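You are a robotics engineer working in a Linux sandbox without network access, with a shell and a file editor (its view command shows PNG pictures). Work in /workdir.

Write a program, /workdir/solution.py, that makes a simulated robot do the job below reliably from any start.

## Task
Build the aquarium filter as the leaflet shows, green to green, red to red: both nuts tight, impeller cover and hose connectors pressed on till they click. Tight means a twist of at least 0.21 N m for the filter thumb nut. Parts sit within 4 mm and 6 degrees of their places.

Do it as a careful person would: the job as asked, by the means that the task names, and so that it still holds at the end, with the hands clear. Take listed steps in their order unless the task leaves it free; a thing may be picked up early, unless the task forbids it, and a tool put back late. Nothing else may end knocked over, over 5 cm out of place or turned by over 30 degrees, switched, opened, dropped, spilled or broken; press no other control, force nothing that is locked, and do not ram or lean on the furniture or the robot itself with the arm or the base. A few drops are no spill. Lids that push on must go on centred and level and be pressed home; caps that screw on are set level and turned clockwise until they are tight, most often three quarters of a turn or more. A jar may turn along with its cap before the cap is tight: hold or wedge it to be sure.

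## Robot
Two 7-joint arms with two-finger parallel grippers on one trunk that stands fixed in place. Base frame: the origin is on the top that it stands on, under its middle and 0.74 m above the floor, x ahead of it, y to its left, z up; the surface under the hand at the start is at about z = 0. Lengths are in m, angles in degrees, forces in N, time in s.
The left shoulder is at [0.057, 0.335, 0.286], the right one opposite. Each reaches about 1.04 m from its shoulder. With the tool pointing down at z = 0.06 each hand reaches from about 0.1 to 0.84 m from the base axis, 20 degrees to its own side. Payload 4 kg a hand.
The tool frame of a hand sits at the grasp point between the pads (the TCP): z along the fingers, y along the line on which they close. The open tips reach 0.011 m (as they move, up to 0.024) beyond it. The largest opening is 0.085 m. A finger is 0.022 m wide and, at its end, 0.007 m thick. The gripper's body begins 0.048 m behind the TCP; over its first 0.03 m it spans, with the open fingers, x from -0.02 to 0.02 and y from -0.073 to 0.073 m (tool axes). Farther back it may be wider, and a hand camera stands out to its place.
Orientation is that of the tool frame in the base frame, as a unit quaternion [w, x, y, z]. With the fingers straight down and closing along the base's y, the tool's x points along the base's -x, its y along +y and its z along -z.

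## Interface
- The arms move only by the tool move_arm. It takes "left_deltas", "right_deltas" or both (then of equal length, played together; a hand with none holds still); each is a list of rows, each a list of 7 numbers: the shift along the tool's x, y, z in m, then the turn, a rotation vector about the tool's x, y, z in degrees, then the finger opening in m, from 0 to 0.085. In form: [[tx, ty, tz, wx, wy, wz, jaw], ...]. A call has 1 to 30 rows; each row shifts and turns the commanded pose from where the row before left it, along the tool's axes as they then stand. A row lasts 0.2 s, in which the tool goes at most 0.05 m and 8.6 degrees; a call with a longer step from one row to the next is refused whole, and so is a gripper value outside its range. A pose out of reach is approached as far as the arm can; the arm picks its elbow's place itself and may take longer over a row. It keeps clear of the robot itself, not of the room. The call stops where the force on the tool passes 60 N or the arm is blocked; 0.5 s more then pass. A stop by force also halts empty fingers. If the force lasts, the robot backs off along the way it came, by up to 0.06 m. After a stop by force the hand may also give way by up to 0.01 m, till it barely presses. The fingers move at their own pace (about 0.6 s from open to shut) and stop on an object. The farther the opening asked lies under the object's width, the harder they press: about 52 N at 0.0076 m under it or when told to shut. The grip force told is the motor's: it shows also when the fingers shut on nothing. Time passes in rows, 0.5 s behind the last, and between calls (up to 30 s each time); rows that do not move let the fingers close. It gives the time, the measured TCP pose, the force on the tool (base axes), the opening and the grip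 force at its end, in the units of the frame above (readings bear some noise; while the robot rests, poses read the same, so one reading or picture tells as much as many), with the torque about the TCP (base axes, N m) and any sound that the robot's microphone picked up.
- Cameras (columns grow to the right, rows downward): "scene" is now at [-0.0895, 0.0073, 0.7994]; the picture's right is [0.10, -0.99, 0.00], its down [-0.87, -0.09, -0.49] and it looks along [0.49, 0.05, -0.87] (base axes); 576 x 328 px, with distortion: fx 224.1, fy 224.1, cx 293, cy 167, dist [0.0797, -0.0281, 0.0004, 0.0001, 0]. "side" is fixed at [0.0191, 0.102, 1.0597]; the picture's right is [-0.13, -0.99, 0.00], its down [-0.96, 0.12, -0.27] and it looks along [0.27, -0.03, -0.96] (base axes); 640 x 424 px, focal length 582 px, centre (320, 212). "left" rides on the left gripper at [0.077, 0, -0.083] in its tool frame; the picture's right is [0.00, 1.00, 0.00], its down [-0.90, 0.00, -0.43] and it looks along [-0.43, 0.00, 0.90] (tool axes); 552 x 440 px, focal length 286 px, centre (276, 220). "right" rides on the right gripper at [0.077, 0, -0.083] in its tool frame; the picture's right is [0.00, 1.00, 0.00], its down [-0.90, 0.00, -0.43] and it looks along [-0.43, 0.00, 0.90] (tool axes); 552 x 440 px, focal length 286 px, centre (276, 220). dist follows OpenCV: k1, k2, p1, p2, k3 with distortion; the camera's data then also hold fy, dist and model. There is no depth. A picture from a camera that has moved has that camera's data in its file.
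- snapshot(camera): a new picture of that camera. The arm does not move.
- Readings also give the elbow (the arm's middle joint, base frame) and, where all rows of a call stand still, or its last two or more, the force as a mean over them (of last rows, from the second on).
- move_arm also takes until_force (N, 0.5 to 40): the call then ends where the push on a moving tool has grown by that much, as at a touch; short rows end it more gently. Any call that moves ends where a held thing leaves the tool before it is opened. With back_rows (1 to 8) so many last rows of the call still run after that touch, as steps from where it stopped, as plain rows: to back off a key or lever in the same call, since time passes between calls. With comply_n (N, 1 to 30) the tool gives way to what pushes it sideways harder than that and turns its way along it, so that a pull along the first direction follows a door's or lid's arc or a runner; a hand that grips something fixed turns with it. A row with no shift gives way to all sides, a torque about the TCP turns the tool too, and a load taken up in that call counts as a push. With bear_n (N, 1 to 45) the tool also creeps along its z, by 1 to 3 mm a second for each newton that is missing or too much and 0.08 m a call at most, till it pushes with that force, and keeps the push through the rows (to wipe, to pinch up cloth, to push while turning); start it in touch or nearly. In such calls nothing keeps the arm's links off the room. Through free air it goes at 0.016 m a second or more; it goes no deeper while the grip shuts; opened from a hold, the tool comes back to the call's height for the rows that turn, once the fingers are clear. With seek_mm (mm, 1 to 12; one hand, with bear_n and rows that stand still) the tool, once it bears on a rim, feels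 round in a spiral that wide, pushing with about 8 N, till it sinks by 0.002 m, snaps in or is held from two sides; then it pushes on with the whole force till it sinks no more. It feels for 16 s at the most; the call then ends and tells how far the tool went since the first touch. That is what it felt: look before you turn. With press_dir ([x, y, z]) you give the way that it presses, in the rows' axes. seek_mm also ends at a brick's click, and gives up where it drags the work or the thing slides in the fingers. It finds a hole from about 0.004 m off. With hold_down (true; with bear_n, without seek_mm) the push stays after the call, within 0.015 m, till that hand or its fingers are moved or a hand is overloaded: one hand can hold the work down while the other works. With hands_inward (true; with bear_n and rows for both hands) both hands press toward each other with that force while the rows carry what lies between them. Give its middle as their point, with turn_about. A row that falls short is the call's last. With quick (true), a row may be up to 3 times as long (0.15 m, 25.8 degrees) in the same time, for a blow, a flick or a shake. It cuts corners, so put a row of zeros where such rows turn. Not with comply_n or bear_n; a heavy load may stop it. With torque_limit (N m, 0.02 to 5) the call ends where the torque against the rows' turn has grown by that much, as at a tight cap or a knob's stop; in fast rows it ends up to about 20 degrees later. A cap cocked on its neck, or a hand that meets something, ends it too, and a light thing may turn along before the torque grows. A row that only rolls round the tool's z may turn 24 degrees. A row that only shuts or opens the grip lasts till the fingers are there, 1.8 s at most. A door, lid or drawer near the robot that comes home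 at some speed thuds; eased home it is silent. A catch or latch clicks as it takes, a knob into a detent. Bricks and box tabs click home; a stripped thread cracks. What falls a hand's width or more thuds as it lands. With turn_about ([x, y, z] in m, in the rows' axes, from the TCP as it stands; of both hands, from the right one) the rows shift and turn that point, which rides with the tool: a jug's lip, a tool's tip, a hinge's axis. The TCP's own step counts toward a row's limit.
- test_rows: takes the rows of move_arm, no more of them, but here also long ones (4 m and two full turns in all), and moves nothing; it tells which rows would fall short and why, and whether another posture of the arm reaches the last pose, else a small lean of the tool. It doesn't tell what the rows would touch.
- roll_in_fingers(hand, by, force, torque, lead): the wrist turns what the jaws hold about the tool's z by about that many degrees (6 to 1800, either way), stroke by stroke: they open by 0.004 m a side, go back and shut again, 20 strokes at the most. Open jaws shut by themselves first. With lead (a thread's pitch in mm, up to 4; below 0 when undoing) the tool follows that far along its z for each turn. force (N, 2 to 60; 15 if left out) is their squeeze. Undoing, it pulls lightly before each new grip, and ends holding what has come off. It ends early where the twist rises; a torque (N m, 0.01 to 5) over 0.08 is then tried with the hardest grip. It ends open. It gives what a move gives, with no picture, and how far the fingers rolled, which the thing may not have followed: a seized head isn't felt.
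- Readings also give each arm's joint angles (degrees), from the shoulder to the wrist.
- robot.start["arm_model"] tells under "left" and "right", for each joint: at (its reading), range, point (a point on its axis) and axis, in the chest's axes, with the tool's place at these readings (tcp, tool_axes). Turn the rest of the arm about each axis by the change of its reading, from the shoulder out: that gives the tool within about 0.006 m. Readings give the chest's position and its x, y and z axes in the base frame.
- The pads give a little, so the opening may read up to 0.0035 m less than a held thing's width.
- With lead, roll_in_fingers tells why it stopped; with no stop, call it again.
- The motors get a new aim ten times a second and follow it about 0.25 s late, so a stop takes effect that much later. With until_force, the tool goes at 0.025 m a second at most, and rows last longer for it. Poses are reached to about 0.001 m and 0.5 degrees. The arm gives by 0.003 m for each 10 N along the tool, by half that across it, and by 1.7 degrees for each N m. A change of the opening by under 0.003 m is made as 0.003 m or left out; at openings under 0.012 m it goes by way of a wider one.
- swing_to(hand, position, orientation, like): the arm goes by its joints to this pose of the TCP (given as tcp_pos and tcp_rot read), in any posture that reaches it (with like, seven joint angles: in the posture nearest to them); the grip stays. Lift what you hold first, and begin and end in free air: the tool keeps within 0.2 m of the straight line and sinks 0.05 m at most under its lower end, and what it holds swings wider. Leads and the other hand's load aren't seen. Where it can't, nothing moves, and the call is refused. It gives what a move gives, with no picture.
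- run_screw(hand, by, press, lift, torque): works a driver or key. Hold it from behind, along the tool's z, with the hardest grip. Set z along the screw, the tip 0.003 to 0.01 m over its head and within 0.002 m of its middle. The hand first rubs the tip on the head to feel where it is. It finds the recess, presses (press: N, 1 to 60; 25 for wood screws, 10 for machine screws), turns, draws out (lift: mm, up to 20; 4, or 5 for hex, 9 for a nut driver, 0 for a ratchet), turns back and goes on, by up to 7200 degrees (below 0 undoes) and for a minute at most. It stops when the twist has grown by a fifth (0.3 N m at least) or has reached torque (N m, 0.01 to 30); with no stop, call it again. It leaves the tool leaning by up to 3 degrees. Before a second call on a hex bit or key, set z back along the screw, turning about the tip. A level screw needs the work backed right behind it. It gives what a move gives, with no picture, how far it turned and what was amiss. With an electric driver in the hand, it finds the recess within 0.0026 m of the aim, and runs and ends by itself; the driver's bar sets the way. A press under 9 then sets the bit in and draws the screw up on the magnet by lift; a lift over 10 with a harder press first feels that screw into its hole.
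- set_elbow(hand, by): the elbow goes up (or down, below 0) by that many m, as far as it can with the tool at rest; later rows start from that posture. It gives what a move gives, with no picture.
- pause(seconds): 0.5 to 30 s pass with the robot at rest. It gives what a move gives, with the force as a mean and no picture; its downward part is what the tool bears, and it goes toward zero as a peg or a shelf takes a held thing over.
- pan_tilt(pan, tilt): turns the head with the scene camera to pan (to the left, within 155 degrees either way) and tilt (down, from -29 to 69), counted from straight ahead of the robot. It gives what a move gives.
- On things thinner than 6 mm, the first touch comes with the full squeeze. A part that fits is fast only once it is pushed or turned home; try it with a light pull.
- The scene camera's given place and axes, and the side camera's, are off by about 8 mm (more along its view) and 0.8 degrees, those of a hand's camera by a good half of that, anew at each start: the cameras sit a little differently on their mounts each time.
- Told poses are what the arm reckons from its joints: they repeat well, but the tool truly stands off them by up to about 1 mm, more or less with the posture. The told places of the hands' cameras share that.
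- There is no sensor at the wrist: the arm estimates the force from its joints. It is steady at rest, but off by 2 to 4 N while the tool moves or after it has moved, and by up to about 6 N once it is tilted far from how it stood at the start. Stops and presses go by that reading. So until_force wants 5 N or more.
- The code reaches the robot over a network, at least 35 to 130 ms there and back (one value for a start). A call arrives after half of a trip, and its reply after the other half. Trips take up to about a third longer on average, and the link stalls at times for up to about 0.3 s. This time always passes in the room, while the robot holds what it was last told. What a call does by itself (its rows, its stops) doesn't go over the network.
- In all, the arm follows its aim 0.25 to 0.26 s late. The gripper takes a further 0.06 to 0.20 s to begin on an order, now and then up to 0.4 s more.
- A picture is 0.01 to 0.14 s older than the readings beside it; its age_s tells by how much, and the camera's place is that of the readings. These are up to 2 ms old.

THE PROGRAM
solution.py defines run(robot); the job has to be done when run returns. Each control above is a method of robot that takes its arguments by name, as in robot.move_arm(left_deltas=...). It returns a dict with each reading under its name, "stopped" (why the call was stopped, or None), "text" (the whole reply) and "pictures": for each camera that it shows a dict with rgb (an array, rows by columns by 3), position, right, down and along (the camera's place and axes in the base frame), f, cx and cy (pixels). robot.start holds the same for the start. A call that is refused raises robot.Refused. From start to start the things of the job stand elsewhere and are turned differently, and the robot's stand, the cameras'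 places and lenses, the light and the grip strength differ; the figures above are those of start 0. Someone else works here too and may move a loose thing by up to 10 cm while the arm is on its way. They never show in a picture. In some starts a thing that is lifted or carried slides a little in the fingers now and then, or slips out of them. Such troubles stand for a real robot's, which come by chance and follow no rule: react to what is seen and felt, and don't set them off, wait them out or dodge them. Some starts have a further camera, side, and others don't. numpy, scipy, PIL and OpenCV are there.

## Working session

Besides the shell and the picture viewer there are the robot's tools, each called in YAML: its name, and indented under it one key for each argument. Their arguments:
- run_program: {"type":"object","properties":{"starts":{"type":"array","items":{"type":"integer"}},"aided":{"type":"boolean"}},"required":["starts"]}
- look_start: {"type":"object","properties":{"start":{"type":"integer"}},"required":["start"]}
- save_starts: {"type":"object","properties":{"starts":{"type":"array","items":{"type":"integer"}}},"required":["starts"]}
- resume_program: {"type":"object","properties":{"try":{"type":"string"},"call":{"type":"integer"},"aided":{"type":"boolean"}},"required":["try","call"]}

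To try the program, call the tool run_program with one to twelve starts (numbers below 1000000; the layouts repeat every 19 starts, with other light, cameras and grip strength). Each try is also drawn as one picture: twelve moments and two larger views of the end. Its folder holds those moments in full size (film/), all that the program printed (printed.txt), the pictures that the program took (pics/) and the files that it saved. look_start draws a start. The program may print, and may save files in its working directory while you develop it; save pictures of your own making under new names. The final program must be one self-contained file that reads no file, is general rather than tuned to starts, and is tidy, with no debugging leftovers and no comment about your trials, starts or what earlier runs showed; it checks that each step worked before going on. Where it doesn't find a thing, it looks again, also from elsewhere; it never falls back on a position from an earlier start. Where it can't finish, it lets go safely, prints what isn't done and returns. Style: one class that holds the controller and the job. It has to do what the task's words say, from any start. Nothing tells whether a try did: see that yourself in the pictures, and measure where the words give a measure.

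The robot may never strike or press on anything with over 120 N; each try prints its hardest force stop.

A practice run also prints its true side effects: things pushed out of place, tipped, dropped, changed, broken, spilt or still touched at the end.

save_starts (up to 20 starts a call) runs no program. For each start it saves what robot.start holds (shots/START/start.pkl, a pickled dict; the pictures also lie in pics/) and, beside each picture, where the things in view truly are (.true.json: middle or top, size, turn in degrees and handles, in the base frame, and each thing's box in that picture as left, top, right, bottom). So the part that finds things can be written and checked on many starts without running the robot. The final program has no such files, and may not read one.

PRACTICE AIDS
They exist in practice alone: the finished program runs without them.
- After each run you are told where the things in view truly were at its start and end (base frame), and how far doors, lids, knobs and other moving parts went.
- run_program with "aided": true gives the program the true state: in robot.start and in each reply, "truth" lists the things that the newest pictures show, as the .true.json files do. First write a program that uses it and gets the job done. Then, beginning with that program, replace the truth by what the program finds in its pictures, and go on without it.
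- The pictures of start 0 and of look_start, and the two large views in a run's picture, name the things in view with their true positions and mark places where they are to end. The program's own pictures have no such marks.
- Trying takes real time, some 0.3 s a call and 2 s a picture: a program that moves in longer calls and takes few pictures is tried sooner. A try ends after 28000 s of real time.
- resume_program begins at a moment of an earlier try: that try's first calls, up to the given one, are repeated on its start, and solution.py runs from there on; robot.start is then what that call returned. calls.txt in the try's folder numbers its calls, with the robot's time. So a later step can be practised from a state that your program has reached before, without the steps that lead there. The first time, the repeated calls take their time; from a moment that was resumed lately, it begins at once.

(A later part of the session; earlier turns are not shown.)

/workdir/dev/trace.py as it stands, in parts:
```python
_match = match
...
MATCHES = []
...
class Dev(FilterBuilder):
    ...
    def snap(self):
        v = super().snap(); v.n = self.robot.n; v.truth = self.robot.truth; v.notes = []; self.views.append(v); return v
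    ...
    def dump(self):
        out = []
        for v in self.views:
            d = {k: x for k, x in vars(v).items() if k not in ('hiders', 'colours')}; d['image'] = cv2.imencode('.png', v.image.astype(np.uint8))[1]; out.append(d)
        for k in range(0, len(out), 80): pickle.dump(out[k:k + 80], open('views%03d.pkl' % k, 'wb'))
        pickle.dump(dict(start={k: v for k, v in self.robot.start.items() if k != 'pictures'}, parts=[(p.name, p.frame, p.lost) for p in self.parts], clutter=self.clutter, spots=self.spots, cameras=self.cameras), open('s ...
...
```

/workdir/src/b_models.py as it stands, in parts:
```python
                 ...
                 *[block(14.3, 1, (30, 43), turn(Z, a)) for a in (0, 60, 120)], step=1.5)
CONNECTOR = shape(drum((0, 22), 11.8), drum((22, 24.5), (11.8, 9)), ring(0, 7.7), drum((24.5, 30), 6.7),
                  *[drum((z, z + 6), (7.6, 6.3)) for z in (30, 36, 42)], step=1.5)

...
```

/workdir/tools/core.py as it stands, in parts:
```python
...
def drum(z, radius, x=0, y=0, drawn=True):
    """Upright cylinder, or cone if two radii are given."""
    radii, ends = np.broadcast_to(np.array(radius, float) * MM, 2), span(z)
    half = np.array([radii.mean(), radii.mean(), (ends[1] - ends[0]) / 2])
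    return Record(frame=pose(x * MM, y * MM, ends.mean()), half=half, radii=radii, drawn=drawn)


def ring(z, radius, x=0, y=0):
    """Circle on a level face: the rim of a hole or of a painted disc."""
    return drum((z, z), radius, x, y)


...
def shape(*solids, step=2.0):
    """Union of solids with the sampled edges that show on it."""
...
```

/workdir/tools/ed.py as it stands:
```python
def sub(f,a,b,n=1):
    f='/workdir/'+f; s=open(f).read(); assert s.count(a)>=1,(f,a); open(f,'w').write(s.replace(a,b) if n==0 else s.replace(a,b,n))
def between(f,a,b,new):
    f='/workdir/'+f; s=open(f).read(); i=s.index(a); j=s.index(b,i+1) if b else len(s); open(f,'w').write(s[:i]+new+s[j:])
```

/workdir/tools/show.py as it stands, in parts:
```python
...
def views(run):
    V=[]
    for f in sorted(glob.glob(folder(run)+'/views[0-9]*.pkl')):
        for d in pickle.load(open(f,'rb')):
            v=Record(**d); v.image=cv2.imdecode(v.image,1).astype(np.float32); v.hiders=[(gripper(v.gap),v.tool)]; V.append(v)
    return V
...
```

```bash
cd /workdir && cat src/i_job.py src/z_run.py
```

```text
    # ------------------------------------------------------------ choosing grips and places

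    def picks(self, part, frame, grips_to_try):
        """For each hand and grip, the easiest way to take a part that lies at this pose."""
        ways, frames = [], [frame @ twin for twin in part.sort.twins]
        for hand, grip in itertools.product(HANDS, grips_to_try):
            tools = [twin @ grip.frame for twin in frames]
            tools = [raised(tool, max(0, MM - lowest(gripper(grip.width), tool))) for tool in tools]
            for gap, squeezed in ((min(OPEN, grip.width + 0.018), 0), (min(OPEN, grip.width + 0.008), 4)):
                cost, k = self.easiest(hand, tools, gap, part)
                if k is not None:
                    cost += squeezed + grip.lean / 15 * grip.fits + 0.5 * (hand != self.hand)
                    cost += sum(way.hand == hand and way.grip is grip for way in self.tried)
                    ways.append(Record(cost=cost, part=part, hand=hand, grip=grip, gap=gap, twin=part.sort.twins[k],
                                       hold=inverse(tools[k]) @ frames[k], score=0, sure=True))
                    break
        return sorted(ways, key=lambda way: way.cost)

    def placing(self, way, frames):
        """Cost and number of the pose at which a held part is easiest to let go."""
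        tools = [frame @ inverse(way.hold) for frame in frames]
        return self.easiest(way.hand, tools, min(OPEN, way.grip.width + 0.007), way.part)

    def seating(self, way, seat):
        """Cost of putting a part in with this hold, and its seat turned the easiest way."""
        seats = [seat @ twin for twin in way.part.sort.upright]
        cost, k = self.placing(way, [self.filter.frame @ raised(turned, 0.002) for turned in seats])
        return (cost, seats[k]) if way.grip.fits and k is not None else (np.inf, None)

    def direct_way(self, part, frame, seat):
        """The easiest way to take a part so that it can go straight into the filter, if there is one."""
        ways = self.picks(part, frame, [grip for grip in part.sort.grips if grip.fits])
        costs = [way.cost + self.seating(way, seat)[0] for way in ways]
        return ways[np.argmin(costs)] if np.isfinite(costs).any() else None

    def free_spots(self, part):
        """Places on the table with room round them, the roomiest and nearest first."""
        balls = np.r_[self.things(part), self.frame_balls()]
        room = (cdist(self.spots, balls[::3, :2]) - balls[::3, 3]).min(1) - min(part.sort.size, 0.06)
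        worth = np.minimum(room, 0.08) - 0.1 * np.linalg.norm(self.spots - part.frame[:2, 3], axis=1)
        chosen = []
        for k in np.argsort(-worth):
            if room[k] > 0.01 and all(np.linalg.norm(self.spots[k] - spot) > 0.05 for spot in chosen):
                chosen.append(self.spots[k])
        return chosen[:25]

    def roomy(self, part, frames):
        """Those of the poses at which a part keeps clear of everything else."""
        rooms = clearance(part.sort.form, frames, np.r_[self.things(part), self.frame_balls()])
        return [frame for frame, room in zip(frames, rooms) if room > 0.008]

    def stopover(self, ways, seat):
        """One of the ways, and a pose on the table from which the part can go in, or else can be stood up."""
        part = ways[0].part

        def laid(way, rest):
            return [rest @ twin for twin in part.sort.twins if points_down(rest @ twin @ inverse(way.hold))][:1]

        def leads_on(frame):
            if frame[2, 2] > 0.9:
                return self.direct_way(part, frame, seat)
            return any(way.cost < 4 and laid(way, LEVEL) for way in self.picks(part, frame, part.sort.grips))

        spots = self.free_spots(part)
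        for rest in part.sort.rests:
            lies = [(way, lie) for way in ways for lie in laid(way, rest)][:4]
            for spot, (way, lie) in itertools.product(spots, lies):
                frames = self.roomy(part, [pose(*spot) @ turn(Z, yaw) @ lie for yaw in ALL_ROUND])
                for _ in range(1 if rest[2, 2] > 0.9 else 6):
                    cost, k = self.placing(way, [raised(frame, 0.003) for frame in frames])
                    if cost > 5:
                        break
                    if leads_on(frames[k]):
                        return way, frames[k]
                    del frames[k]
        raise RuntimeError(f'there is no place to set the {part.name} down')

    # ------------------------------------------------------------ taking and leaving

    def grasp(self, way):
        part, grip = way.part, way.grip
        part.frame = part.frame @ way.twin
        self.tried.append(way)

        def goal(height):
            return raised(part.frame @ inverse(way.hold), height)

        self.jaw[way.hand] = way.gap
        self.travel(way.hand, goal(0))
        for height, shift in ((0.07, 0.003), (0.025, 0.0012)):
            self.move(goal(height))
            self.track(part, self.look(), shift)
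        self.move(goal(0.022))
        met = self.feel(goal(0), 0.004, 8)
        part.lost = met and gap_between(self.tool(), goal(0))[0] > 0.003
        self.expect(not part.lost, f'the fingers met something over the {part.name}')
        self.set_jaw(grip.width - grip.squeeze)
        self.load, way.taken = way, self.aim
        self.expect(self.grasps(), f'the fingers missed the {part.name}')

    def pick(self, way):
        self.grasp(way)
        self.move(raised(self.aim, 0.03), 0.01)
        self.check_load(self.look())

    def let_go(self):
        """Opens the fingers just clear of the part and draws them up off it."""
        load, self.load = self.load, None
        load.part.frame = self.tool() @ load.hold
        self.set_jaw(max(self.felt('finger_gap'), load.grip.width) + 0.007)
        self.move(raised(self.aim, 0.03), 0.01)
        self.jaw[self.hand] = OPEN
        self.move(raised(self.aim, 0.03))

    def set_down(self, frame):
        """Puts the held part on the table; where its hold is in doubt, the hand feels its way down."""
        load = self.load
        self.travel(load.hand, frame @ inverse(load.hold))
        self.move(raised(frame, 0.04) @ inverse(load.hold))
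        if load.sure:
            self.check_load(self.look())
            self.move(raised(frame, 0.005) @ inverse(load.hold), 0.01)
        depth = 0.009 if load.sure else lowest(gripper(load.grip.width), self.aim) - MM
        self.feel(raised(self.aim, -depth), MM, 6)
        self.let_go()
        load.part.frame, load.part.lost = frame, not load.sure

    def unload(self):
        """Sets the held part down on a free place, as it lay when it was taken."""
        part, held = self.load.part, self.load.taken @ self.load.hold
        lie = pose(*-carry(held, part.sort.middle)[:2], -lowest(part.sort.form, held)) @ held
        for spot in self.free_spots(part):
            frames = self.roomy(part, [pose(*spot) @ turn(Z, yaw) @ lie for yaw in ALL_ROUND])
            k = self.placing(self.load, [raised(frame, 0.01) for frame in frames])[1]
            if k is not None:
                return self.set_down(frames[k])
        raise RuntimeError(f'there is no place to set the {part.name} down')

    # ------------------------------------------------------------ putting in

    def over(self, seat, height):
        """Tool pose that holds the part at a height over its seat."""
        return self.filter.frame @ raised(seat, height) @ inverse(self.load.hold)

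    def height_over(self, seat):
        return (inverse(self.filter.frame @ seat) @ self.tool() @ self.load.hold)[2, 3]

    def line_up(self, seat):
        """Brings the part close over its seat, going by pictures that show both."""
        entry = self.load.part.sort.entry
        self.travel(self.load.hand, self.over(seat, 0))
        for height in (0.035, 0.009, 0.009, 0.009, 0.009):
            self.move(self.over(seat, entry + height))
            view = self.look()
            self.check_load(view)
            self.track(self.filter, view, 0.002 if height > 0.01 else 0.001)
            shift, turned = gap_between(self.aim, self.over(seat, entry + height))
            if height < 0.01 and shift < 0.0015 and turned < 1.2:
                return self.move(self.over(seat, entry + 0.005))
        raise RuntimeError(f'the {self.load.part.name} does not keep still')

    def lower(self, seat, height, pace, force):
        """Lowers the part to a height over its seat, or till it meets something; tells whether it did."""
        way = self.height_over(seat) - height
        return way > 0 and self.feel(raised(self.aim, -way), pace, force)

    def wriggle(self):
        """Feels for the way on where the part has caught on an edge."""
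        self.bear(8, seek_mm=2.5)
        self.ease()

    def enter(self, seat):
        """Gets the part past the mouth of its seat."""
        part = self.load.part
        self.lower(seat, part.sort.entry - 0.007, MM, 6)
        if self.height_over(seat) > part.sort.entry - 0.004:
            self.wriggle()
        self.expect(self.height_over(seat) < part.sort.entry - 0.004, f'the {part.name} catches on the rim')
        part.rolled = 0

    def slide_in(self, seat):
        """Lowers a loose part to its seat. The impeller drops the last bit, as the fingers would meet its well."""
        part = self.load.part
        for _ in range(3):
            if self.lower(seat, 0.005, 0.003, 9) and self.height_over(seat) > 0.008:
                self.wriggle()
        self.lower(seat, 0.002 if part.name == 'impeller' else -0.002, 0.0008, 6)
        self.expect(self.height_over(seat) < 0.3 * part.sort.entry, f'the {part.name} sticks')

    def press_home(self, seat):
        """Presses harder and harder till the part clicks."""
        part = self.load.part
        self.lower(seat, 0, MM, 6)
        for force in (14, 24, 34, 45):
            if not part.fast:
                self.bear(force)
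        if not part.fast:
            self.glide(raised(self.aim, -0.003), 0.0005)
        self.ease()
        self.expect(part.fast, f'the {part.name} does not click')

    def roll(self, by, torque):
        stopped = self.call('roll_in_fingers', hand=self.hand, by=by, force=15, torque=torque, lead=math.copysign(PITCH, by))
        self.aims[self.hand], self.jaw[self.hand] = self.tool(), self.felt('finger_gap')
        self.load.part.rolled += math.copysign(self.reading['fingers rolled'], by)
        return stopped

    def screw_tight(self, seat):
        """Centres the fingers on the stud and turns the nut till it is tight. One that binds early is undone."""
        nut, grip = self.load.part, self.load.grip
        self.set_jaw(grip.width + 0.008)
        centred = self.filter.frame @ raised(seat, max(0, self.height_over(seat))) @ grip.frame
        self.move(centred)
        self.load.hold = inverse(grip.frame)
        for _ in range(5):
            stopped = self.roll(1800, TIGHT)
            if stopped:
                break
        twisted = 'torque' in str(stopped)
        nut.fast = twisted and nut.rolled > THREAD
        if not nut.fast:
            while twisted and nut.rolled > -180 and not self.roll(-900, 2 * TIGHT):
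                pass
            self.set_jaw(grip.width - grip.squeeze)
            raise RuntimeError('the nut does not run down')

    def standing_in(self, part, seat):
        """How far a part's middle is from its place in the filter, and the seat turned as the part now stands."""
        sits = inverse(self.filter.frame) @ part.frame
        off = carry(sits, part.sort.middle) - carry(seat, part.sort.middle)
        return off, pose(*seat[:3, 3]) @ turn(Z, heading(sits[:3, 0]))

    def started(self, part, seat):
        """Whether a part that was let go already stands in the mouth of its seat."""
        off = self.standing_in(part, seat)[0]
        return math.hypot(*off[:2]) < 0.005 and off[2] < part.sort.entry - 0.004 and abs(part.frame[2, 2]) > 0.98

    def confirm(self, part, seat, leeway):
        """Looks whether a loose part sits in its place, by the leeway too high at most."""
        view = self.look()
        self.track(self.filter, view, 0.002)
        found = in_seat(part.sort, self.filter.frame @ seat, self.sight(view, part))
        part.lost = found is None
        self.expect(found, f'the {part.name} is not in its place')
        part.frame = found.frame
        off = self.standing_in(part, seat)[0]
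        self.expect(math.hypot(*off[:2]) < 0.0035 and off[2] < leeway and angle(part.frame[:3, 2], Z) < 5,
                    f'the {part.name} is not home')

    # ------------------------------------------------------------ the job

    def cramp(self, frame):
        """How awkward it is to get a hand straight down to the seats of the round parts, with the case at this pose."""
        costs = []
        for name, x, z in LEAFLET:
            sort = KINDS[name]
            if sort.round:
                goals = [frame @ pose(x * MM, 0, z * MM) @ twin @ sort.grips[0].frame for twin in sort.upright]
                costs.append(min(self.easiest(hand, goals, OPEN / 2, self.filter)[0] for hand in HANDS))
        return max(costs)

    def make_room(self):
        """Slides the empty case a little way if some of its seats are out of the hands' reach."""
        self.find(self.filter)
        here = self.filter.frame
        if self.cramp(here) > 6:
            frames = [turn(Z, way) @ pose(0.04) @ turn(Z, -way) @ here @ turn(Z, yaw) for way in ALL_ROUND for yaw in (0, -12, 12)]
            ways = self.picks(self.filter, here, self.filter.sort.grips)
            for frame, way in itertools.product(sorted(self.roomy(self.filter, frames), key=self.cramp)[:5], ways):
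                if self.placing(way, [frame])[0] < 6:
                    self.grasp(way)
                    self.move(at_height(frame @ inverse(way.hold), self.aim[2, 3]), 0.002)
                    self.let_go()
                    return self.track(self.filter, self.look(), 0.003)

    def fetch(self, part, seat):
        """Gets the part into a hand so that it can go in, by way of the table if need be; gives its turned seat."""
        for _ in range(5):
            self.find(self.filter)
            if self.load:
                turned = self.seating(self.load, seat)[1]
                if turned is not None:
                    return turned
                self.set_down(self.stopover([self.load], seat)[1])
            self.find(part)
            way = self.direct_way(part, part.frame, seat)
            if way:
                self.pick(way)
                continue
            ways = self.picks(part, part.frame, part.sort.grips)
            self.expect(ways, f'no hand can take the {part.name}')
            way, frame = self.stopover(ways, seat)
            self.pick(way)
            self.set_down(frame)
        raise RuntimeError(f'the {part.name} cannot be taken so that it goes in')

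    def bring(self, part, seat):
        """Has the part held in the mouth of its seat; gives the seat, turned to suit the hold."""
        self.find(self.filter)
        if not self.load:
            self.find(part)
            way = self.started(part, seat) and self.direct_way(part, part.frame, seat)
            if way:
                self.grasp(way)
                return self.standing_in(part, seat)[1]
        seat = self.fetch(part, seat)
        self.line_up(seat)
        self.enter(seat)
        return seat

    def install(self, part, seat):
        """Puts a part in and checks it: by its click, by its twist, or by touch and sight."""
        if not part.fast:
            seat = self.bring(part, seat)
            finish = self.press_home if part.name in SNAP_ON else self.screw_tight if part.name == 'nut' else self.slide_in
            finish(seat)
            bottomed = self.height_over(seat) < 0.003 and self.felt('finger_force') > 10
            self.let_go()
            if not part.fast:
                self.confirm(part, seat, 0.007 if bottomed else 0.0035)
        off, turned = self.standing_in(part, seat)
        self.parts = [other for other in self.parts if other is not part]
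        self.filter.sort = with_part(self.filter.sort, part.sort, seat if part.fast else pose(*off[:2]) @ turned)

    def recover(self):
        """After a setback, rises clear and sorts out what is still in the hand. What is held fast is let go."""
        self.call('pause', seconds=1.0)
        self.aims[self.hand] = self.tool()
        self.ease()
        if self.load and self.load.hand == self.hand:
            if self.load.part.fast:
                self.let_go()
            elif not self.grasps():
                self.load.part.frame, self.load.part.lost = self.tool() @ self.load.hold, True
                self.load = None
        if self.aim[2, 3] < TRAVEL_HEIGHT and self.glide(at_height(self.aim, TRAVEL_HEIGHT), 0.004, until_force=7):
            if self.load:
                self.let_go()
        if not self.load:
            self.set_jaw(OPEN)
        elif not self.load.sure:
            self.unload()

    def persist(self, step, *arguments):
        """Tries a step till it has worked."""
        setback, self.tried = None, []
        for _ in range(TRIES):
            try:
                if setback:
                    self.recover()
                return step(*arguments)
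            except (RuntimeError, self.robot.Refused) as trouble:
                setback = trouble
                self.note(trouble)
        raise RuntimeError(setback)

    def note(self, trouble):
        pass

    def build(self):
        todo = list(LEAFLET)
        try:
            for self.hand in HANDS:
                self.glide(at_height(self.aim, SURVEY_HEIGHT))
            self.persist(self.survey)
            self.persist(self.make_room)
            while todo:
                name, x, z = todo[0]
                part = min((part for part in self.parts if part.name == name), key=lambda part: part.lost)
                self.persist(self.install, part, pose(x * MM, 0, z * MM))
                todo.pop(0)
        except RuntimeError as trouble:
            print(f'Stopped: {trouble}. Not fitted: {", ".join(name for name, _, _ in todo)}.')
        self.finish()

    def finish(self):
        """Sets down what is still held and takes the hand away."""
        try:
            if self.load:
                self.recover()
            if self.load:
                self.unload()
            self.glide(raised(self.aim, 0.08))
        except (RuntimeError, self.robot.Refused) as trouble:
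            print(f'The hand could not be cleared: {trouble}.')


def run(robot):
    FilterBuilder(robot).build()
```

```bash
cd /workdir && cat dev/base.py dev/trace.py tools/build.py tools/lg.sh tools/show.py; ls runs | tail -30
```

```text
import pickle, time, traceback, os
np.set_printoptions(suppress=True, linewidth=200, precision=2)
LOGF = open('log.txt', 'w', buffering=1)
def log(*a): print(*a, file=LOGF)
def fmt(T): return '[%.1f %.1f %.1f yaw %.1f tilt %.1f]' % (*(T[:3, 3] / MM), heading(T[:3, 0]), angle(T[:3, 2], Z))
def fmtw(T):
    t = twist_of(T); return '(%.2f %.2f %.2f | %.2f %.2f %.2f)' % (*(t[:3] / MM), *np.degrees(t[3:]))
TRUE = {'filter case': 'case', 'drip stand': 'stand', 'filter impeller': 'impeller', 'impeller cover': 'cover', 'filter grid': 'grid',
        'carbon cartridge': 'carbon cartridge', 'blue filter foam': 'blue foam', 'black filter foam': 'black foam', 'filter lid': 'lid',
        'filter thumb nut': 'nut', 'red hose connector': 'red connector', 'green hose connector': 'green connector'}
def true_frame(t):
    return pose(*t['centre']) @ turn(Z, t['yaw']) @ turn(Y, t['tilt'] if 'grid' not in t['name'] else 0) @ pose(z=-t['size'][2] / 2)
class Spy:
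    def __init__(s, robot):
        s.robot, s.start, s.Refused, s.n, s.truth, s.hand = robot, robot.start, robot.Refused, 0, {}, 'right'
    def watch(s, o):
        T = o.get('truth') or []
        for t in T:
            old = s.seen.setdefault(t['name'], []); c = np.array(t['centre'])
            if any(np.linalg.norm(c - q) < 0.004 for q in old): continue
            held = s.dev and s.dev.load and TRUE.get(t['name']) == s.dev.load.part.name
            if len(old) >= (2 if t['name'] in ('filter grid', 'filter thumb nut') else 1) and not held: log('   TRUTH #%d' % s.n, t['name'], 'now', t['centre'], t['yaw'], t['tilt'], 'was', old[-1].tolist())
            if not held: old.append(c)
    dev = None; seen = {}
    def __getattr__(s, name):
        def f(**k):
            s.n += 1
            h = s.hand = k.get('hand') or ('left' if 'left_deltas' in k else 'right' if 'right_deltas' in k else s.hand)
            a = {x: y for x, y in k.items() if 'deltas' not in x and x not in ('orientation', 'like', 'hand')}
            if 'position' in a: a['position'] = np.round(a['position'], 3).tolist()
            if name == 'move_arm':
                r = np.array(k[h + '_deltas']); a['rows'] = len(r); a['sum'] = np.round(r.sum(0)[:6] * [1e3, 1e3, 1e3, 1, 1, 1], 1).tolist(); a['jaw'] = round(float(r[-1, 6]) * 1e3, 1)
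            try: o = getattr(s.robot, name)(**k)
            except s.robot.Refused as e:
                log('   #%d' % s.n, name, h, a, 'REFUSED', e); raise
            s.watch(o)
            if name == 'snapshot': s.truth = o.get('truth'); log('   #%d snap' % s.n, k['camera'])
            elif h + '_tcp_pos' in o:
                extra = [l for l in o['text'].split('\n') if l.strip() and not l.startswith(('left_', 'right_', 'time', 'chest', 'head pan')) and 'joints allow' not in l and not l.startswith('truth')]
                log('   #%d t%.0f' % (s.n, o['time']), name, h[0], a, '->', (np.array(o[h + '_tcp_pos']) * 1e3).round(1).tolist(), 'F', o[h + '_wrist_force'], 'M', o[h + '_torque'],
                    'gap %.1f %.0fN' % (o[h + '_finger_gap'] * 1e3, o[h + '_finger_force']), 'STOP' if o['stopped'] else '', ' | '.join(extra).replace('; the commanded pose now lies on the row\'s line, as far along as the tool got', '')[:500],
                    {x: y for x, y in o.items() if not x.startswith(('left', 'right', 'time', 'chest', 'head', 'text', 'stopped', 'pictures', 'truth'))} or '')
            return o
        return f
_match = match
def match(sort, frame, views, freedom, reach=12):
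    f = _match(sort, frame, views, freedom, reach); f.start = frame; MATCHES.append(f); return f
MATCHES = []
_in_fingers = in_fingers
def in_fingers(*a):
    f = _in_fingers(*a); MATCHES.append(f); return f
_near_by = near_by
def near_by(sort, frame, *a):
    f = _near_by(sort, frame, *a); f.start = frame; MATCHES[:] = [f]; return f
def tell(f): return 'score %.2f fill %.2f n %d %s' % (f.score, f.fill, f.count, fmtw(inverse(f.start) @ f.frame))
class Dev(FilterBuilder):
    views = []; setbacks = []
    def snap(self):
        v = super().snap(); v.n = self.robot.n; v.truth = self.robot.truth; v.notes = []; self.views.append(v); return v
    def calibrate(self, views):
        c = super().calibrate(views); log('calib %.2f' % c.score, fmtw(inverse(MOUNT) @ c.true), c.balance); return c
    def take_stock(self, views):
        t = time.process_time(); before = {id(p): p.lost for p in self.parts}; super().take_stock(views)
        log('stock %.0fs' % (time.process_time() - t), *['%s %s;' % (p.name, 'LOST' if p.lost else fmt(p.frame)) for p in self.parts if p.lost or before[id(p)]])
        for v in views: v.notes += [(p.sort.form, p.frame) for p in self.standing()]
    def err(self, name, sort, frame, view):
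        c = carry(frame, sort.middle); T = [t for t in view.truth or [] if TRUE.get(t['name']) == name]
        if not T: return 'ERR ?'
        t = min(T, key=lambda t: np.linalg.norm(c - t['centre'])); e = (c - t['centre']) / MM
        if name == 'case': e = (carry(frame, [0, 0, 0.06]) - t['centre']) / MM
        return 'ERR %.1f %.1f %.1f tilt %.0f/%.0f%s' % (*e, angle(frame[:3, 2], Z), t['tilt'], ' BAD' if np.abs(e).max() > 3 else '')
    def track(self, part, view, *a):
        try: super().track(part, view, *a)
        finally: log('track', part.name, tell(MATCHES[-1]), fmt(MATCHES[-1].frame), self.err(part.name, part.sort, MATCHES[-1].frame, view)); view.notes.append((part.sort.form, MATCHES[-1].frame))
    def check_load(self, view):
        L = self.load; hold = L.hold; MATCHES.clear(); view.load = (L.part.name, L.hold, L.grip, L.score); view.others = [(p.name, p.frame) for p in self.parts if not p.lost and p is not L.part]
        try: super().check_load(view)
        finally:
            if MATCHES:
                f = MATCHES[-1]; view.notes.append((L.part.sort.form, f.frame)); view.held = f.frame
                log('load', L.part.name, 'score %.2f fill %.2f n %d tries %d' % (f.score, f.fill, f.count, len(MATCHES)), 'change', fmtw(inverse(view.tool) @ f.frame @ inverse(hold)), self.err(L.part.name, L.part.sort, f.frame, view))
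    def confirm(self, part, seat, leeway):
        try: super().confirm(part, seat, leeway)
        finally:
            v = self.views[-1]; off = self.standing_in(part, seat)[0]
            log('confirm', part.name, 'lost' if part.lost else '', 'off', (off / MM).round(1), 'leeway', leeway, 'tilt %.1f' % angle(part.frame[:3, 2], Z), self.err(part.name, part.sort, part.frame, v)); v.notes.append((part.sort.form, part.frame))
    def stopover(self, ways, seat):
        t = time.process_time()
        try: return super().stopover(ways, seat)
        finally:
            if time.process_time() - t > 15 and not os.path.exists('plan.pkl'):
                pickle.dump(({k: v for k, v in self.robot.start.items() if k != 'pictures'}, [(p.name, p.sort, p.frame, p.lost) for p in self.parts], self.clutter, self.spots, seat, ways[0].part.name), open('plan.pkl', 'wb'))
    def height_over(self, seat):
        if getattr(self, 'hn', 0) != self.robot.n: log('   at', fmtw(inverse(self.filter.frame @ seat) @ self.tool() @ self.load.hold))
        self.hn = self.robot.n; return super().height_over(seat)
    def grasp(self, way):
        log('pick', way.part.name, way.hand, 'lean', way.grip.lean, 'fits', way.grip.fits, 'cost %.1f' % way.cost, 'cpu %.0f' % time.process_time()); super().grasp(way)
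    def set_down(self, frame): log('set down', fmt(frame)); super().set_down(frame)
    def persist(self, step, *a): self.step = a[0].name if a else step.__name__; log('=====', self.step, '#%d' % self.robot.n); super().persist(step, *a)
    def note(self, trouble): log('SETBACK #%d' % self.robot.n, trouble); self.setbacks.append('%s #%d: %s' % (self.step, self.robot.n, str(trouble)[:50]))
    def dump(self):
        out = []
        for v in self.views:
            d = {k: x for k, x in vars(v).items() if k not in ('hiders', 'colours')}; d['image'] = cv2.imencode('.png', v.image.astype(np.uint8))[1]; out.append(d)
        for k in range(0, len(out), 80): pickle.dump(out[k:k + 80], open('views%03d.pkl' % k, 'wb'))
        pickle.dump(dict(start={k: v for k, v in self.robot.start.items() if k != 'pictures'}, parts=[(p.name, p.frame, p.lost) for p in self.parts], clutter=self.clutter, spots=self.spots, cameras=self.cameras), open('state.pkl', 'wb'))
def run(robot):
    d = Dev(Spy(robot)); d.robot.dev = d
    try: d.build()
    except Exception: log(traceback.format_exc()); print(traceback.format_exc()[-500:])
    log('END', d.setbacks); print(len(d.setbacks), 'setbacks'); d.dump()
import glob,sys
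src=''.join(open(f).read() for f in sorted(glob.glob('/workdir/src/[a-y]_*.py')))
if len(sys.argv)>1:
    for f in sys.argv[1:]: src+='\n\n'+open(f).read()
else: src+=open('/workdir/src/z_run.py').read()
open('/workdir/solution.py','w').write(src); compile(src,'solution.py','exec'); print(len(src.splitlines()),'lines')
#!/bin/bash
# lg.sh run from to [width]
awk -v a=$2 -v b=$3 '{ if (match($0,/^   #[0-9]+/)) n=substr($0,5,RLENGTH-4)+0; if (n>=a && n<=b) print }' /workdir/runs/$1/log.txt | grep -v " snap [lr]\| pause " | sed "s/'rows': //; s/'sum': //; s/'jaw': //; s/move_arm //; s/'position': //; s/ M \[[^]]*\]//; s/, 0.0, 0.0, 0.0\]/]/; s/stopped in row/row/; s/the force on the tool changed by as much as was asked/force/; s/   */ /g" | cut -c1-${4:-200}
from lib import *
def folder(run): return sorted(glob.glob(f'/workdir/runs/{run}*'))[-1]
def load(run): return pickle.load(open(folder(run)+'/state.pkl','rb'))
def views(run):
    V=[]
    for f in sorted(glob.glob(folder(run)+'/views[0-9]*.pkl')):
        for d in pickle.load(open(f,'rb')):
            v=Record(**d); v.image=cv2.imdecode(v.image,1).astype(np.float32); v.hiders=[(gripper(v.gap),v.tool)]; V.append(v)
    return V
def overlay(v,scale=1.7,crop=None,notes=None):
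    items=v.notes if notes is None else notes
    im=np.clip(v.image[...,::-1],0,255)/255.; im=(255*im**(1/1.3)).astype(np.uint8)
    x0,y0,x1,y1=crop or (0,0,552,440)
    im=cv2.warpAffine(im,np.array([[scale,0,-x0*scale],[0,scale,-y0*scale]],float),(int((x1-x0)*scale),int((y1-y0)*scale)),flags=cv2.INTER_CUBIC)
    for k,(form,frame) in enumerate(items):
        p=probe(form,frame,Record(**{**vars(v),'hiders':v.hiders+[o for j,o in enumerate(items) if j!=k and o[0] is not form]}),2)
        if p is None: continue
        for q,w in zip(p.pixels,(p.weight*(np.abs(p.offset)<0.8)).max(1)): cv2.circle(im,tuple(np.rint((q-[x0,y0])*scale*16).astype(int)),14,(0,255,0) if w>0.4 else (255,0,255),-1,cv2.LINE_AA,4)
    return im
if __name__=='__main__':
    ims=[];labels=[]; run=sys.argv[1]; V=views(run); sc=float(sys.argv[3]); crop=eval(os.environ.get('CROP','None'))
    for a in sys.argv[4:]:
        if 'start' in a: run=a; V=views(run); continue
        n=int(a); v=min(V,key=lambda v:abs(v.n-abs(n))); ims.append(overlay(v,sc,crop,[] if n<0 else None)); labels.append(f'{run[4:]} #{v.n}')
    montage(ims,int(sys.argv[2]),'/workdir/view/a.png',1,labels)
011_start38
011_start41
011_start48
011_start52
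012_start29
012_start30
012_start31
012_start32
012_start33
012_start34
012_start35
012_start36
012_start37
012_start45
012_start46
012_start60
013_start32
014_start33
015_start39
015_start40
015_start42
015_start43
015_start44
015_start47
015_start50
015_start53
015_start55
015_start56
015_start57
015_start79
```

```bash
cd /workdir && cat src/d_find.py; for r in 39 40 43 53 55 57 79; do echo "== $r"; grep END runs/015_start$r/log.txt | cut -c1-900; done
```

```text
# ---------------------------------------------------------------- finding things by their colours

def table_balance(images):
    """Gains that bring the table, which fills most of the pictures, to its usual colour."""
    pixels = np.concatenate([image[::4, ::4].reshape(-1, 3) for image in images])
    hue, strength, value = cv2.cvtColor(pixels[None] / 255, cv2.COLOR_RGB2HSV)[0].T
    return WOOD_COLOUR / np.median(pixels[(abs(hue - 35) < 12) & (abs(strength - 0.55) < 0.25) & (value > 0.25)], 0)


def colours_in(image):
    """The class of each pixel of a balanced picture."""
    hue, strength, value = cv2.split(cv2.cvtColor(cv2.GaussianBlur(image, (0, 0), 0.6) / 255, cv2.COLOR_RGB2HSV))
    table = np.quantile(np.r_[hue[(abs(hue - 36) < 12) & (strength > 0.35) & (value > 0.3)], [35] * 500], 0.3)
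    vivid = strength + 0.42 * value
    rules = ((DARK, value < 0.2),
             (BLUE, (abs(hue - 212) < 17) & (strength > 0.55) & (strength * value > 0.22)),
             (GREEN, (abs(hue - 122) < 30) & (strength > 0.4)),
             (TEAL, (abs(hue - 168) < 20) & (strength > 0.2)),
             (RED, (abs(hue - 188) > 175) & (strength > 0.4)),
             (ORANGE, (strength > 0.5) & (hue < np.where(vivid > 1.1, 33, 26))),
             (YELLOW, (hue > table + 5) & (hue < 65) & (vivid > 0.93)),
             (WOOD, (abs(hue - 40) < 20) & (strength > np.maximum(0.3, 0.8 - value / 2))),
             (DARK, value < 0.37))
    return np.select([rule for _, rule in rules], [colour for colour, _ in rules], PALE).astype(np.uint16)


def silhouette(view, form, frame):
    """Which pixels a posed shape covers."""
    mask = np.zeros(view.image.shape[:2], np.uint8)
    for solid in form.solids:
        points = carry(frame, outline(solid, 0.01)[:, 0] if solid.radii is not None else corners(solid))
        if (carry(inverse(view.frame), points)[:, 2] > 0.005).all():
            cv2.fillConvexPoly(mask, cv2.convexHull(np.rint(project(view, points)).astype(np.int32)), 1)
    return mask


def grown(mask, pixels):
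    return cv2.dilate(mask.astype(np.uint8), np.ones((2 * pixels + 1,) * 2, np.uint8)) > 0


def level_map(view, values, height):
    """What a picture shows of a level plane, on the grid of the table's map; zero where it shows nothing."""
    plane = np.array([[CELL, 0, MAP_CORNER[0]], [0, CELL, MAP_CORNER[1]], [0, 0, height], [0, 0, 1]])
    lens = np.array([[view.focal, 0, view.centre[0]], [0, view.focal, view.centre[1]], [0, 0, 1]])
    homography = lens @ (inverse(view.frame) @ plane)[:3]
    ahead = np.add.outer(np.arange(MAP_SIZE[1]) * homography[2, 1], np.arange(MAP_SIZE[0]) * homography[2, 0])
    flags = cv2.INTER_NEAREST | cv2.WARP_INVERSE_MAP
    return cv2.warpPerspective(values, homography, MAP_SIZE, flags=flags) * (ahead + homography[2, 2] > 0)


def count_views(views, colours, height):
    """For each cell of a level plane, how many views show one of the colours there, and how many show it at all."""
    shown = np.array([level_map(view, view.colours, height) for view in views])
    return ((shown & colours) > 0).sum(0), (shown > KNOWN).sum(0)


def guesses(sort, rest, views):
    """Poses at which cuts through a resting part lie on its colours while the space round them does not."""
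    reach, cuts = round(sort.size / CELL) + 4, []
    for colours, points in sort.marks:
        points = carry(rest, points)
        for height in np.quantile(points[:, 2], (0.15, 0.85)):
            cut = np.zeros((2 * reach + 1,) * 2, np.float32)
            near = np.rint(16 * (points[np.abs(points[:, 2] - height) < 0.006, :2] / CELL + reach))
            cv2.fillConvexPoly(cut, cv2.convexHull(near.astype(np.int32)), 1, shift=4)
            around = grown(cut, 3) & ~grown(cut, 1)
            hits, seen = count_views(views, colours, height)
            cuts.append((np.float32(hits / (seen + 0.5)), np.float32(cut / cut.sum() - 0.7 * around / around.sum())))
    yaws = range(0, 360, 10 if reach < 20 else 6)
    turns = [cv2.getRotationMatrix2D((reach, reach), -yaw, 1) for yaw in yaws]
    scores = np.array([sum(cv2.filter2D(votes, -1, cv2.warpAffine(cut, turned, cut.shape)) for votes, cut in cuts)
                       for turned in turns]) / len(cuts)
    best = scores.max(0)
    peaks = np.argwhere((best == cv2.dilate(best, np.ones((7, 7)))) & (best > 0.2))
    for row, column in sorted(peaks, key=lambda peak: -best[tuple(peak)])[:6]:
        place = pose(*MAP_CORNER + CELL * np.array([column, row])) @ turn(Z, yaws[scores[:, row, column].argmax()])
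        yield best[row, column], place @ rest
        if len(sort.twins) == 1 or sort.round and abs(rest[2, 2]) < 0.9:
            yield best[row, column], place @ turn(Z, 180) @ rest


def colours_at(view, points):
    """The colours that a view shows at points; zero where they are out of sight."""
    pixels = project(view, points)[None].astype(np.float32)
    return cv2.remap(view.colours, pixels, None, cv2.INTER_NEAREST)[0] * visible(view, points)


def views_on(sort, frame, views):
    """The views that show a posed part best, and the largest share of it that any of them shows."""
    points = carry(frame, sort.skin[::1 + len(sort.skin) // 40])
    shares = np.array([(colours_at(view, points) > KNOWN).mean() for view in views])
    worth = shares / [np.linalg.norm(view.frame[:3, 3] - frame[:3, 3]) for view in views]
    return [views[k] for k in np.argsort(-worth)[:5] if worth[k] >= 0.3 * worth.max()], shares.max()


def fill(sort, frame, views):
    """Share of a posed part and of its marks that the views show in the right colours."""
    shares = []
    for colours, points in sort.marks:
        inner = carry(frame, 0.8 * points[::1 + len(points) // 150] + 0.2 * points.mean(0))
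        shown = np.concatenate([colours_at(view, inner) for view in views])
        shaded = colours | DARK if colours & PALE else colours
        shares.append((((shown & shaded) > 0).sum() + 3) / ((shown > KNOWN).sum() + 4))
    return np.mean(shares)


def match(sort, frame, views, freedom, reach=12):
    """Fits a part near a pose on the views that show it best, and tells whether it is there."""
    views = views_on(sort, frame, views)[0]
    found = fit(sort.form, frame, views, freedom, reach)
    found.fill = fill(sort, found.frame, views)
    found.there = found.score > 0.42 and found.fill > 0.5
    found.worth = found.score + found.fill / 2
    return found


def play(sort, frame, shift, lift=0.0):
    """Freedom of a part to shift, to turn by as much as moves its outline that far, and to lean unless it stands flat."""
    spin = 0 if sort.round and abs(frame[2, 2]) > 0.9 else math.degrees(shift / sort.size)
    return loose(frame, shift, spin, lift, 0.05 if frame[2, 2] > 0.9 and frame[2, 3] < 0.003 else 1.5)


def best_of(matches):
    return max((found for found in matches if found.there), key=lambda found: found.worth, default=None)


def halo(sort, frame, views):
    """Share of the space round a posed part that the views show in the part's colours."""
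    masks = [silhouette(view, sort.form, frame) for view in views]
    around = np.concatenate([view.colours[grown(mask, 6) & ~grown(mask, 2)] for view, mask in zip(views, masks)])
    return ((around & sort.colours) > 0).sum() / ((around > 0).sum() + 1)


def hunt(sort, views, likely=()):
    """Looks for a part at the likely poses, and then all over the views in any way that it can lie."""
    def shown(frames):
        matches = [match(sort, frame, views, play(sort, frame, 0.004), 8) for frame in frames]
        return [found for found in matches if found.there and views_on(sort, found.frame, views)[1] > 0.15]

    found = best_of(shown(likely))
    if found and found.score > 0.55:
        return found
    ranked = sorted(((2 * score + fill(sort, frame, views_on(sort, frame, views)[0]), frame)
                     for rest in sort.rests for score, frame in guesses(sort, rest, views)), key=lambda guess: -guess[0])
    others = [other for other in shown(frame for _, frame in ranked[:10])
              if halo(sort, other.frame, views_on(sort, other.frame, views)[0]) < 0.45]
    return best_of(others + [found] if found else others)


def blank_out(view, balls):
    """Marks what the balls cover in a view as not shown."""
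    local = carry(inverse(view.frame), balls[:, :3])
    for pixel, place, radius in zip(project(view, balls[:, :3]), local, balls[:, 3]):
        if place[2] > 0.12:
            size = view.focal * radius * np.linalg.norm(place) / place[2] ** 2
            cv2.circle(view.colours, np.rint(pixel).astype(int).tolist(), round(size), 0, -1)


def wipe(views, sort, frame):
    """Marks a part as known in the views, so that it is not found again."""
    for view in views:
        view.colours[grown(silhouette(view, sort.form, frame), 2) & (view.colours > 0)] = KNOWN
        view.hiders.append((sort.form, frame))


def leftovers(views):
    """Balls on the surface of all that still stands out from the table in the views."""
    heights, solid = np.arange(0.008, 0.3, 2 * CELL), []
    for height in heights:
        wood, seen = count_views(views, WOOD | YELLOW, height)
        free = wood + (height > 0.04) * count_views(views, KNOWN, height)[0]
        filled = (seen - wood >= 2) & (free <= 0.25 * (seen - wood))
        solid.append(cv2.morphologyEx(np.uint8(filled), cv2.MORPH_OPEN, np.ones((3, 3))))
    solid = np.array(solid)[:, ::2, ::2] > 0
    pieces = ndimage.label(solid)[0]
    solid &= np.isin(pieces, pieces[0])
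    level, row, column = np.nonzero(solid & ~ndimage.binary_erosion(solid, border_value=1))
    return np.c_[MAP_CORNER + 2 * CELL * np.c_[column, row], heights[level], np.full(len(level), 1.5 * CELL)]
== 39
END ['red connector #474: the red connector is askew in the fingers', 'red connector #510: the red connector is askew in the fingers', 'red connector #545: the red connector is askew in the fingers', 'red connector #586: the red connector is askew in the fingers', 'red connector #629: the red connector is askew in the fingers', 'red connector #672: the red connector is askew in the fingers', 'red connector #716: the red connector is askew in the fingers', 'red connector #743: the red connector is not where it was', 'red connector #762: the red connector is not where it was']
== 40
END ['cover #98: the cover is not where it was', 'blue foam #277: stopped in row 3 (left hand): the held thing left ', 'blue foam #351: stopped in row 3 (right hand): the held thing left', 'green connector #777: the green connector is askew in the fingers', 'green connector #819: the green connector is askew in the fingers', 'green connector #859: the green connector is askew in the fingers', 'green connector #901: the green connector is askew in the fingers', 'green connector #944: the green connector is askew in the fingers', 'green connector #990: the green connector catches on the rim', 'green connector #999: the green connector is askew in the fingers']
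== 43
END ['black foam #257: the right hand finds no way', 'black foam #259: the right hand finds no way', 'red connector #476: the red connector is askew in the fingers']
== 53
END ['red connector #437: the red connector is askew in the fingers', 'red connector #485: stopped in row 2 (right hand): the held thing left', 'red connector #554: the red connector is not to be found', 'red connector #624: the red connector is not to be found', 'red connector #694: the red connector is not to be found', 'red connector #764: the red connector is not to be found', 'red connector #834: the red connector is not to be found', 'red connector #904: the red connector is not to be found', 'red connector #974: the red connector is not to be found']
== 55
END ['nut #377: stopped (left hand): the held thing left the tool;', 'red connector #485: stopped (left hand): the held thing left the tool;', 'red connector #555: stopped (right hand): the held thing left the tool', 'red connector #631: the red connector is askew in the fingers', 'red connector #665: the red connector is askew in the fingers', 'green connector #725: there is no place to set the green connector down', 'green connector #727: there is no place to set the green connector down', 'green connector #729: there is no place to set the green connector down', 'green connector #731: there is no place to set the green connector down', 'green connector #733: there is no place to set the green connector down', 'green connector #735: there is no place to set the green connector down', 'green connector #737: there is no place to set the green connector down', 'green connector #739: there
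== 57
END ['lid #305: stopped in row 4 (left hand): the held thing left ', 'lid #334: the lid is out of the fingers', 'nut #683: the left hand finds no way', 'nut #804: stopped (left hand): the held thing left the tool;', 'red connector #894: the left hand finds no way', 'red connector #896: the left hand finds no way', 'red connector #898: the left hand finds no way', 'red connector #900: the left hand finds no way', 'red connector #902: the left hand finds no way', 'red connector #904: the left hand finds no way', 'red connector #906: the left hand finds no way', 'red connector #908: the left hand finds no way', 'red connector #910: the left hand finds no way']
== 79
END ['lid #305: the case is not where it was', 'lid #322: the case is not where it was', 'lid #339: the case is not where it was', 'lid #359: the case is not where it was', 'lid #377: the case is not where it was', 'lid #394: the case is not where it was', 'lid #411: the case is not where it was', 'lid #428: the case is not where it was', 'lid #445: the case is not where it was']
```

```bash
cd /workdir && cat > /tmp/e1.py <<'EOF'
from ed import *
f='dev/trace.py'
sub(f,"f = _match(sort, frame, views, freedom, reach); f.start = frame; MATCHES.append(f); return f","f = _match(sort, frame, views, freedom, reach); f.start = frame; MATCHES.append(f); del MATCHES[:-40]; return f")
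sub(f,"v = super().snap(); v.n = self.robot.n; v.truth = self.robot.truth; v.notes = []; self.views.append(v); return v",
"""v = super().snap(); v.n = self.robot.n; v.truth = self.robot.truth; v.notes = []; self.views.append(v)
        if len(self.views) > 30: self.flush(10)
        return v
    def flush(self, count):
        out = []
        for v in self.views[:count]:
            d = {k: x for k, x in vars(v).items() if k not in ('hiders', 'colours')}; d['image'] = cv2.imencode('.png', v.image.astype(np.uint8))[1]; out.append(d)
        del self.views[:count]
        if out: pickle.dump(out, open('views%04d.pkl' % out[0]['n'], 'wb'))""")
between(f,"        out = []\n        for v in self.views:\n","        pickle.dump(dict(start=","        self.flush(99)\n")
sub('src/b_models.py',"""CONNECTOR = shape(drum((0, 22), 11.8), drum((22, 24.5), (11.8, 9)), ring(0, 7.7), drum((24.5, 30), 6.7),
                  *[drum((z, z + 6), (7.6, 6.3)) for z in (30, 36, 42)], step=1.5)""",
"""CONNECTOR = shape(drum((0, 22), 11.8), drum((22, 24.5), (11.8, 9), drawn=False), ring(0, 7.7), drum((24.5, 42), 6.7, drawn=False),
                  drum((42, 48), (7.6, 6.3), drawn=False), drum((29, 42), 7.6), ring(48, 6.3), ring(48, 4.7), step=1.5)""")
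EOF
cat tools/ed.py; PYTHONPATH=tools python3 /tmp/e1.py; tail -12 dev/trace.py; cat tools/b6.py
```

```text
def sub(f,a,b,n=1):
    f='/workdir/'+f; s=open(f).read(); assert s.count(a)>=1,(f,a); open(f,'w').write(s.replace(a,b) if n==0 else s.replace(a,b,n))
def between(f,a,b,new):
    f='/workdir/'+f; s=open(f).read(); i=s.index(a); j=s.index(b,i+1) if b else len(s); open(f,'w').write(s[:i]+new+s[j:])
        log('pick', way.part.name, way.hand, 'lean', way.grip.lean, 'fits', way.grip.fits, 'cost %.1f' % way.cost, 'cpu %.0f' % time.process_time()); super().grasp(way)
    def set_down(self, frame): log('set down', fmt(frame)); super().set_down(frame)
    def persist(self, step, *a): self.step = a[0].name if a else step.__name__; log('=====', self.step, '#%d' % self.robot.n); super().persist(step, *a)
    def note(self, trouble): log('SETBACK #%d' % self.robot.n, trouble); self.setbacks.append('%s #%d: %s' % (self.step, self.robot.n, str(trouble)[:50]))
    def dump(self):
        self.flush(99)
        pickle.dump(dict(start={k: v for k, v in self.robot.start.items() if k != 'pictures'}, parts=[(p.name, p.frame, p.lost) for p in self.parts], clutter=self.clutter, spots=self.spots, cameras=self.cameras), open('state.pkl', 'wb'))
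def run(robot):
    d = Dev(Spy(robot)); d.robot.dev = d
    try: d.build()
    except Exception: log(traceback.format_exc()); print(traceback.format_exc()[-500:])
    log('END', d.setbacks); print(len(d.setbacks), 'setbacks'); d.dump()
from b5 import *
E[:]=[e for e in E if e.v.tool[2,3]<0.3]
def m2(r=11.8,h=22,rb=7.6,rt=6.3,rh=4.7,z0=24.5,zb=42,sides=False,cone=False,rc=9):
    s=shape(drum((0,h),r),drum((h,24.5),(r,rc),drawn=False),ring(0,7.7),drum((24.5,42),6.7,drawn=False),drum((42,48),(7.6,rt),drawn=cone),drum((z0,zb),rb,drawn=not sides),ring(48,rt),ring(48,rh),step=1.5)
    if sides: s.solids[5].drawn=True
    return s
print(len(E))
for kw in ({},dict(sides=True,z0=29),dict(z0=29),dict(z0=36),dict(z0=36,sides=True),dict(z0=30,sides=True,cone=True),dict(z0=30,sides=True,rb=7.4),dict(z0=30,sides=True,r=11.95),dict(z0=30,sides=True,h=21.5)): evaluate(m2(**kw),str(kw),1)
```

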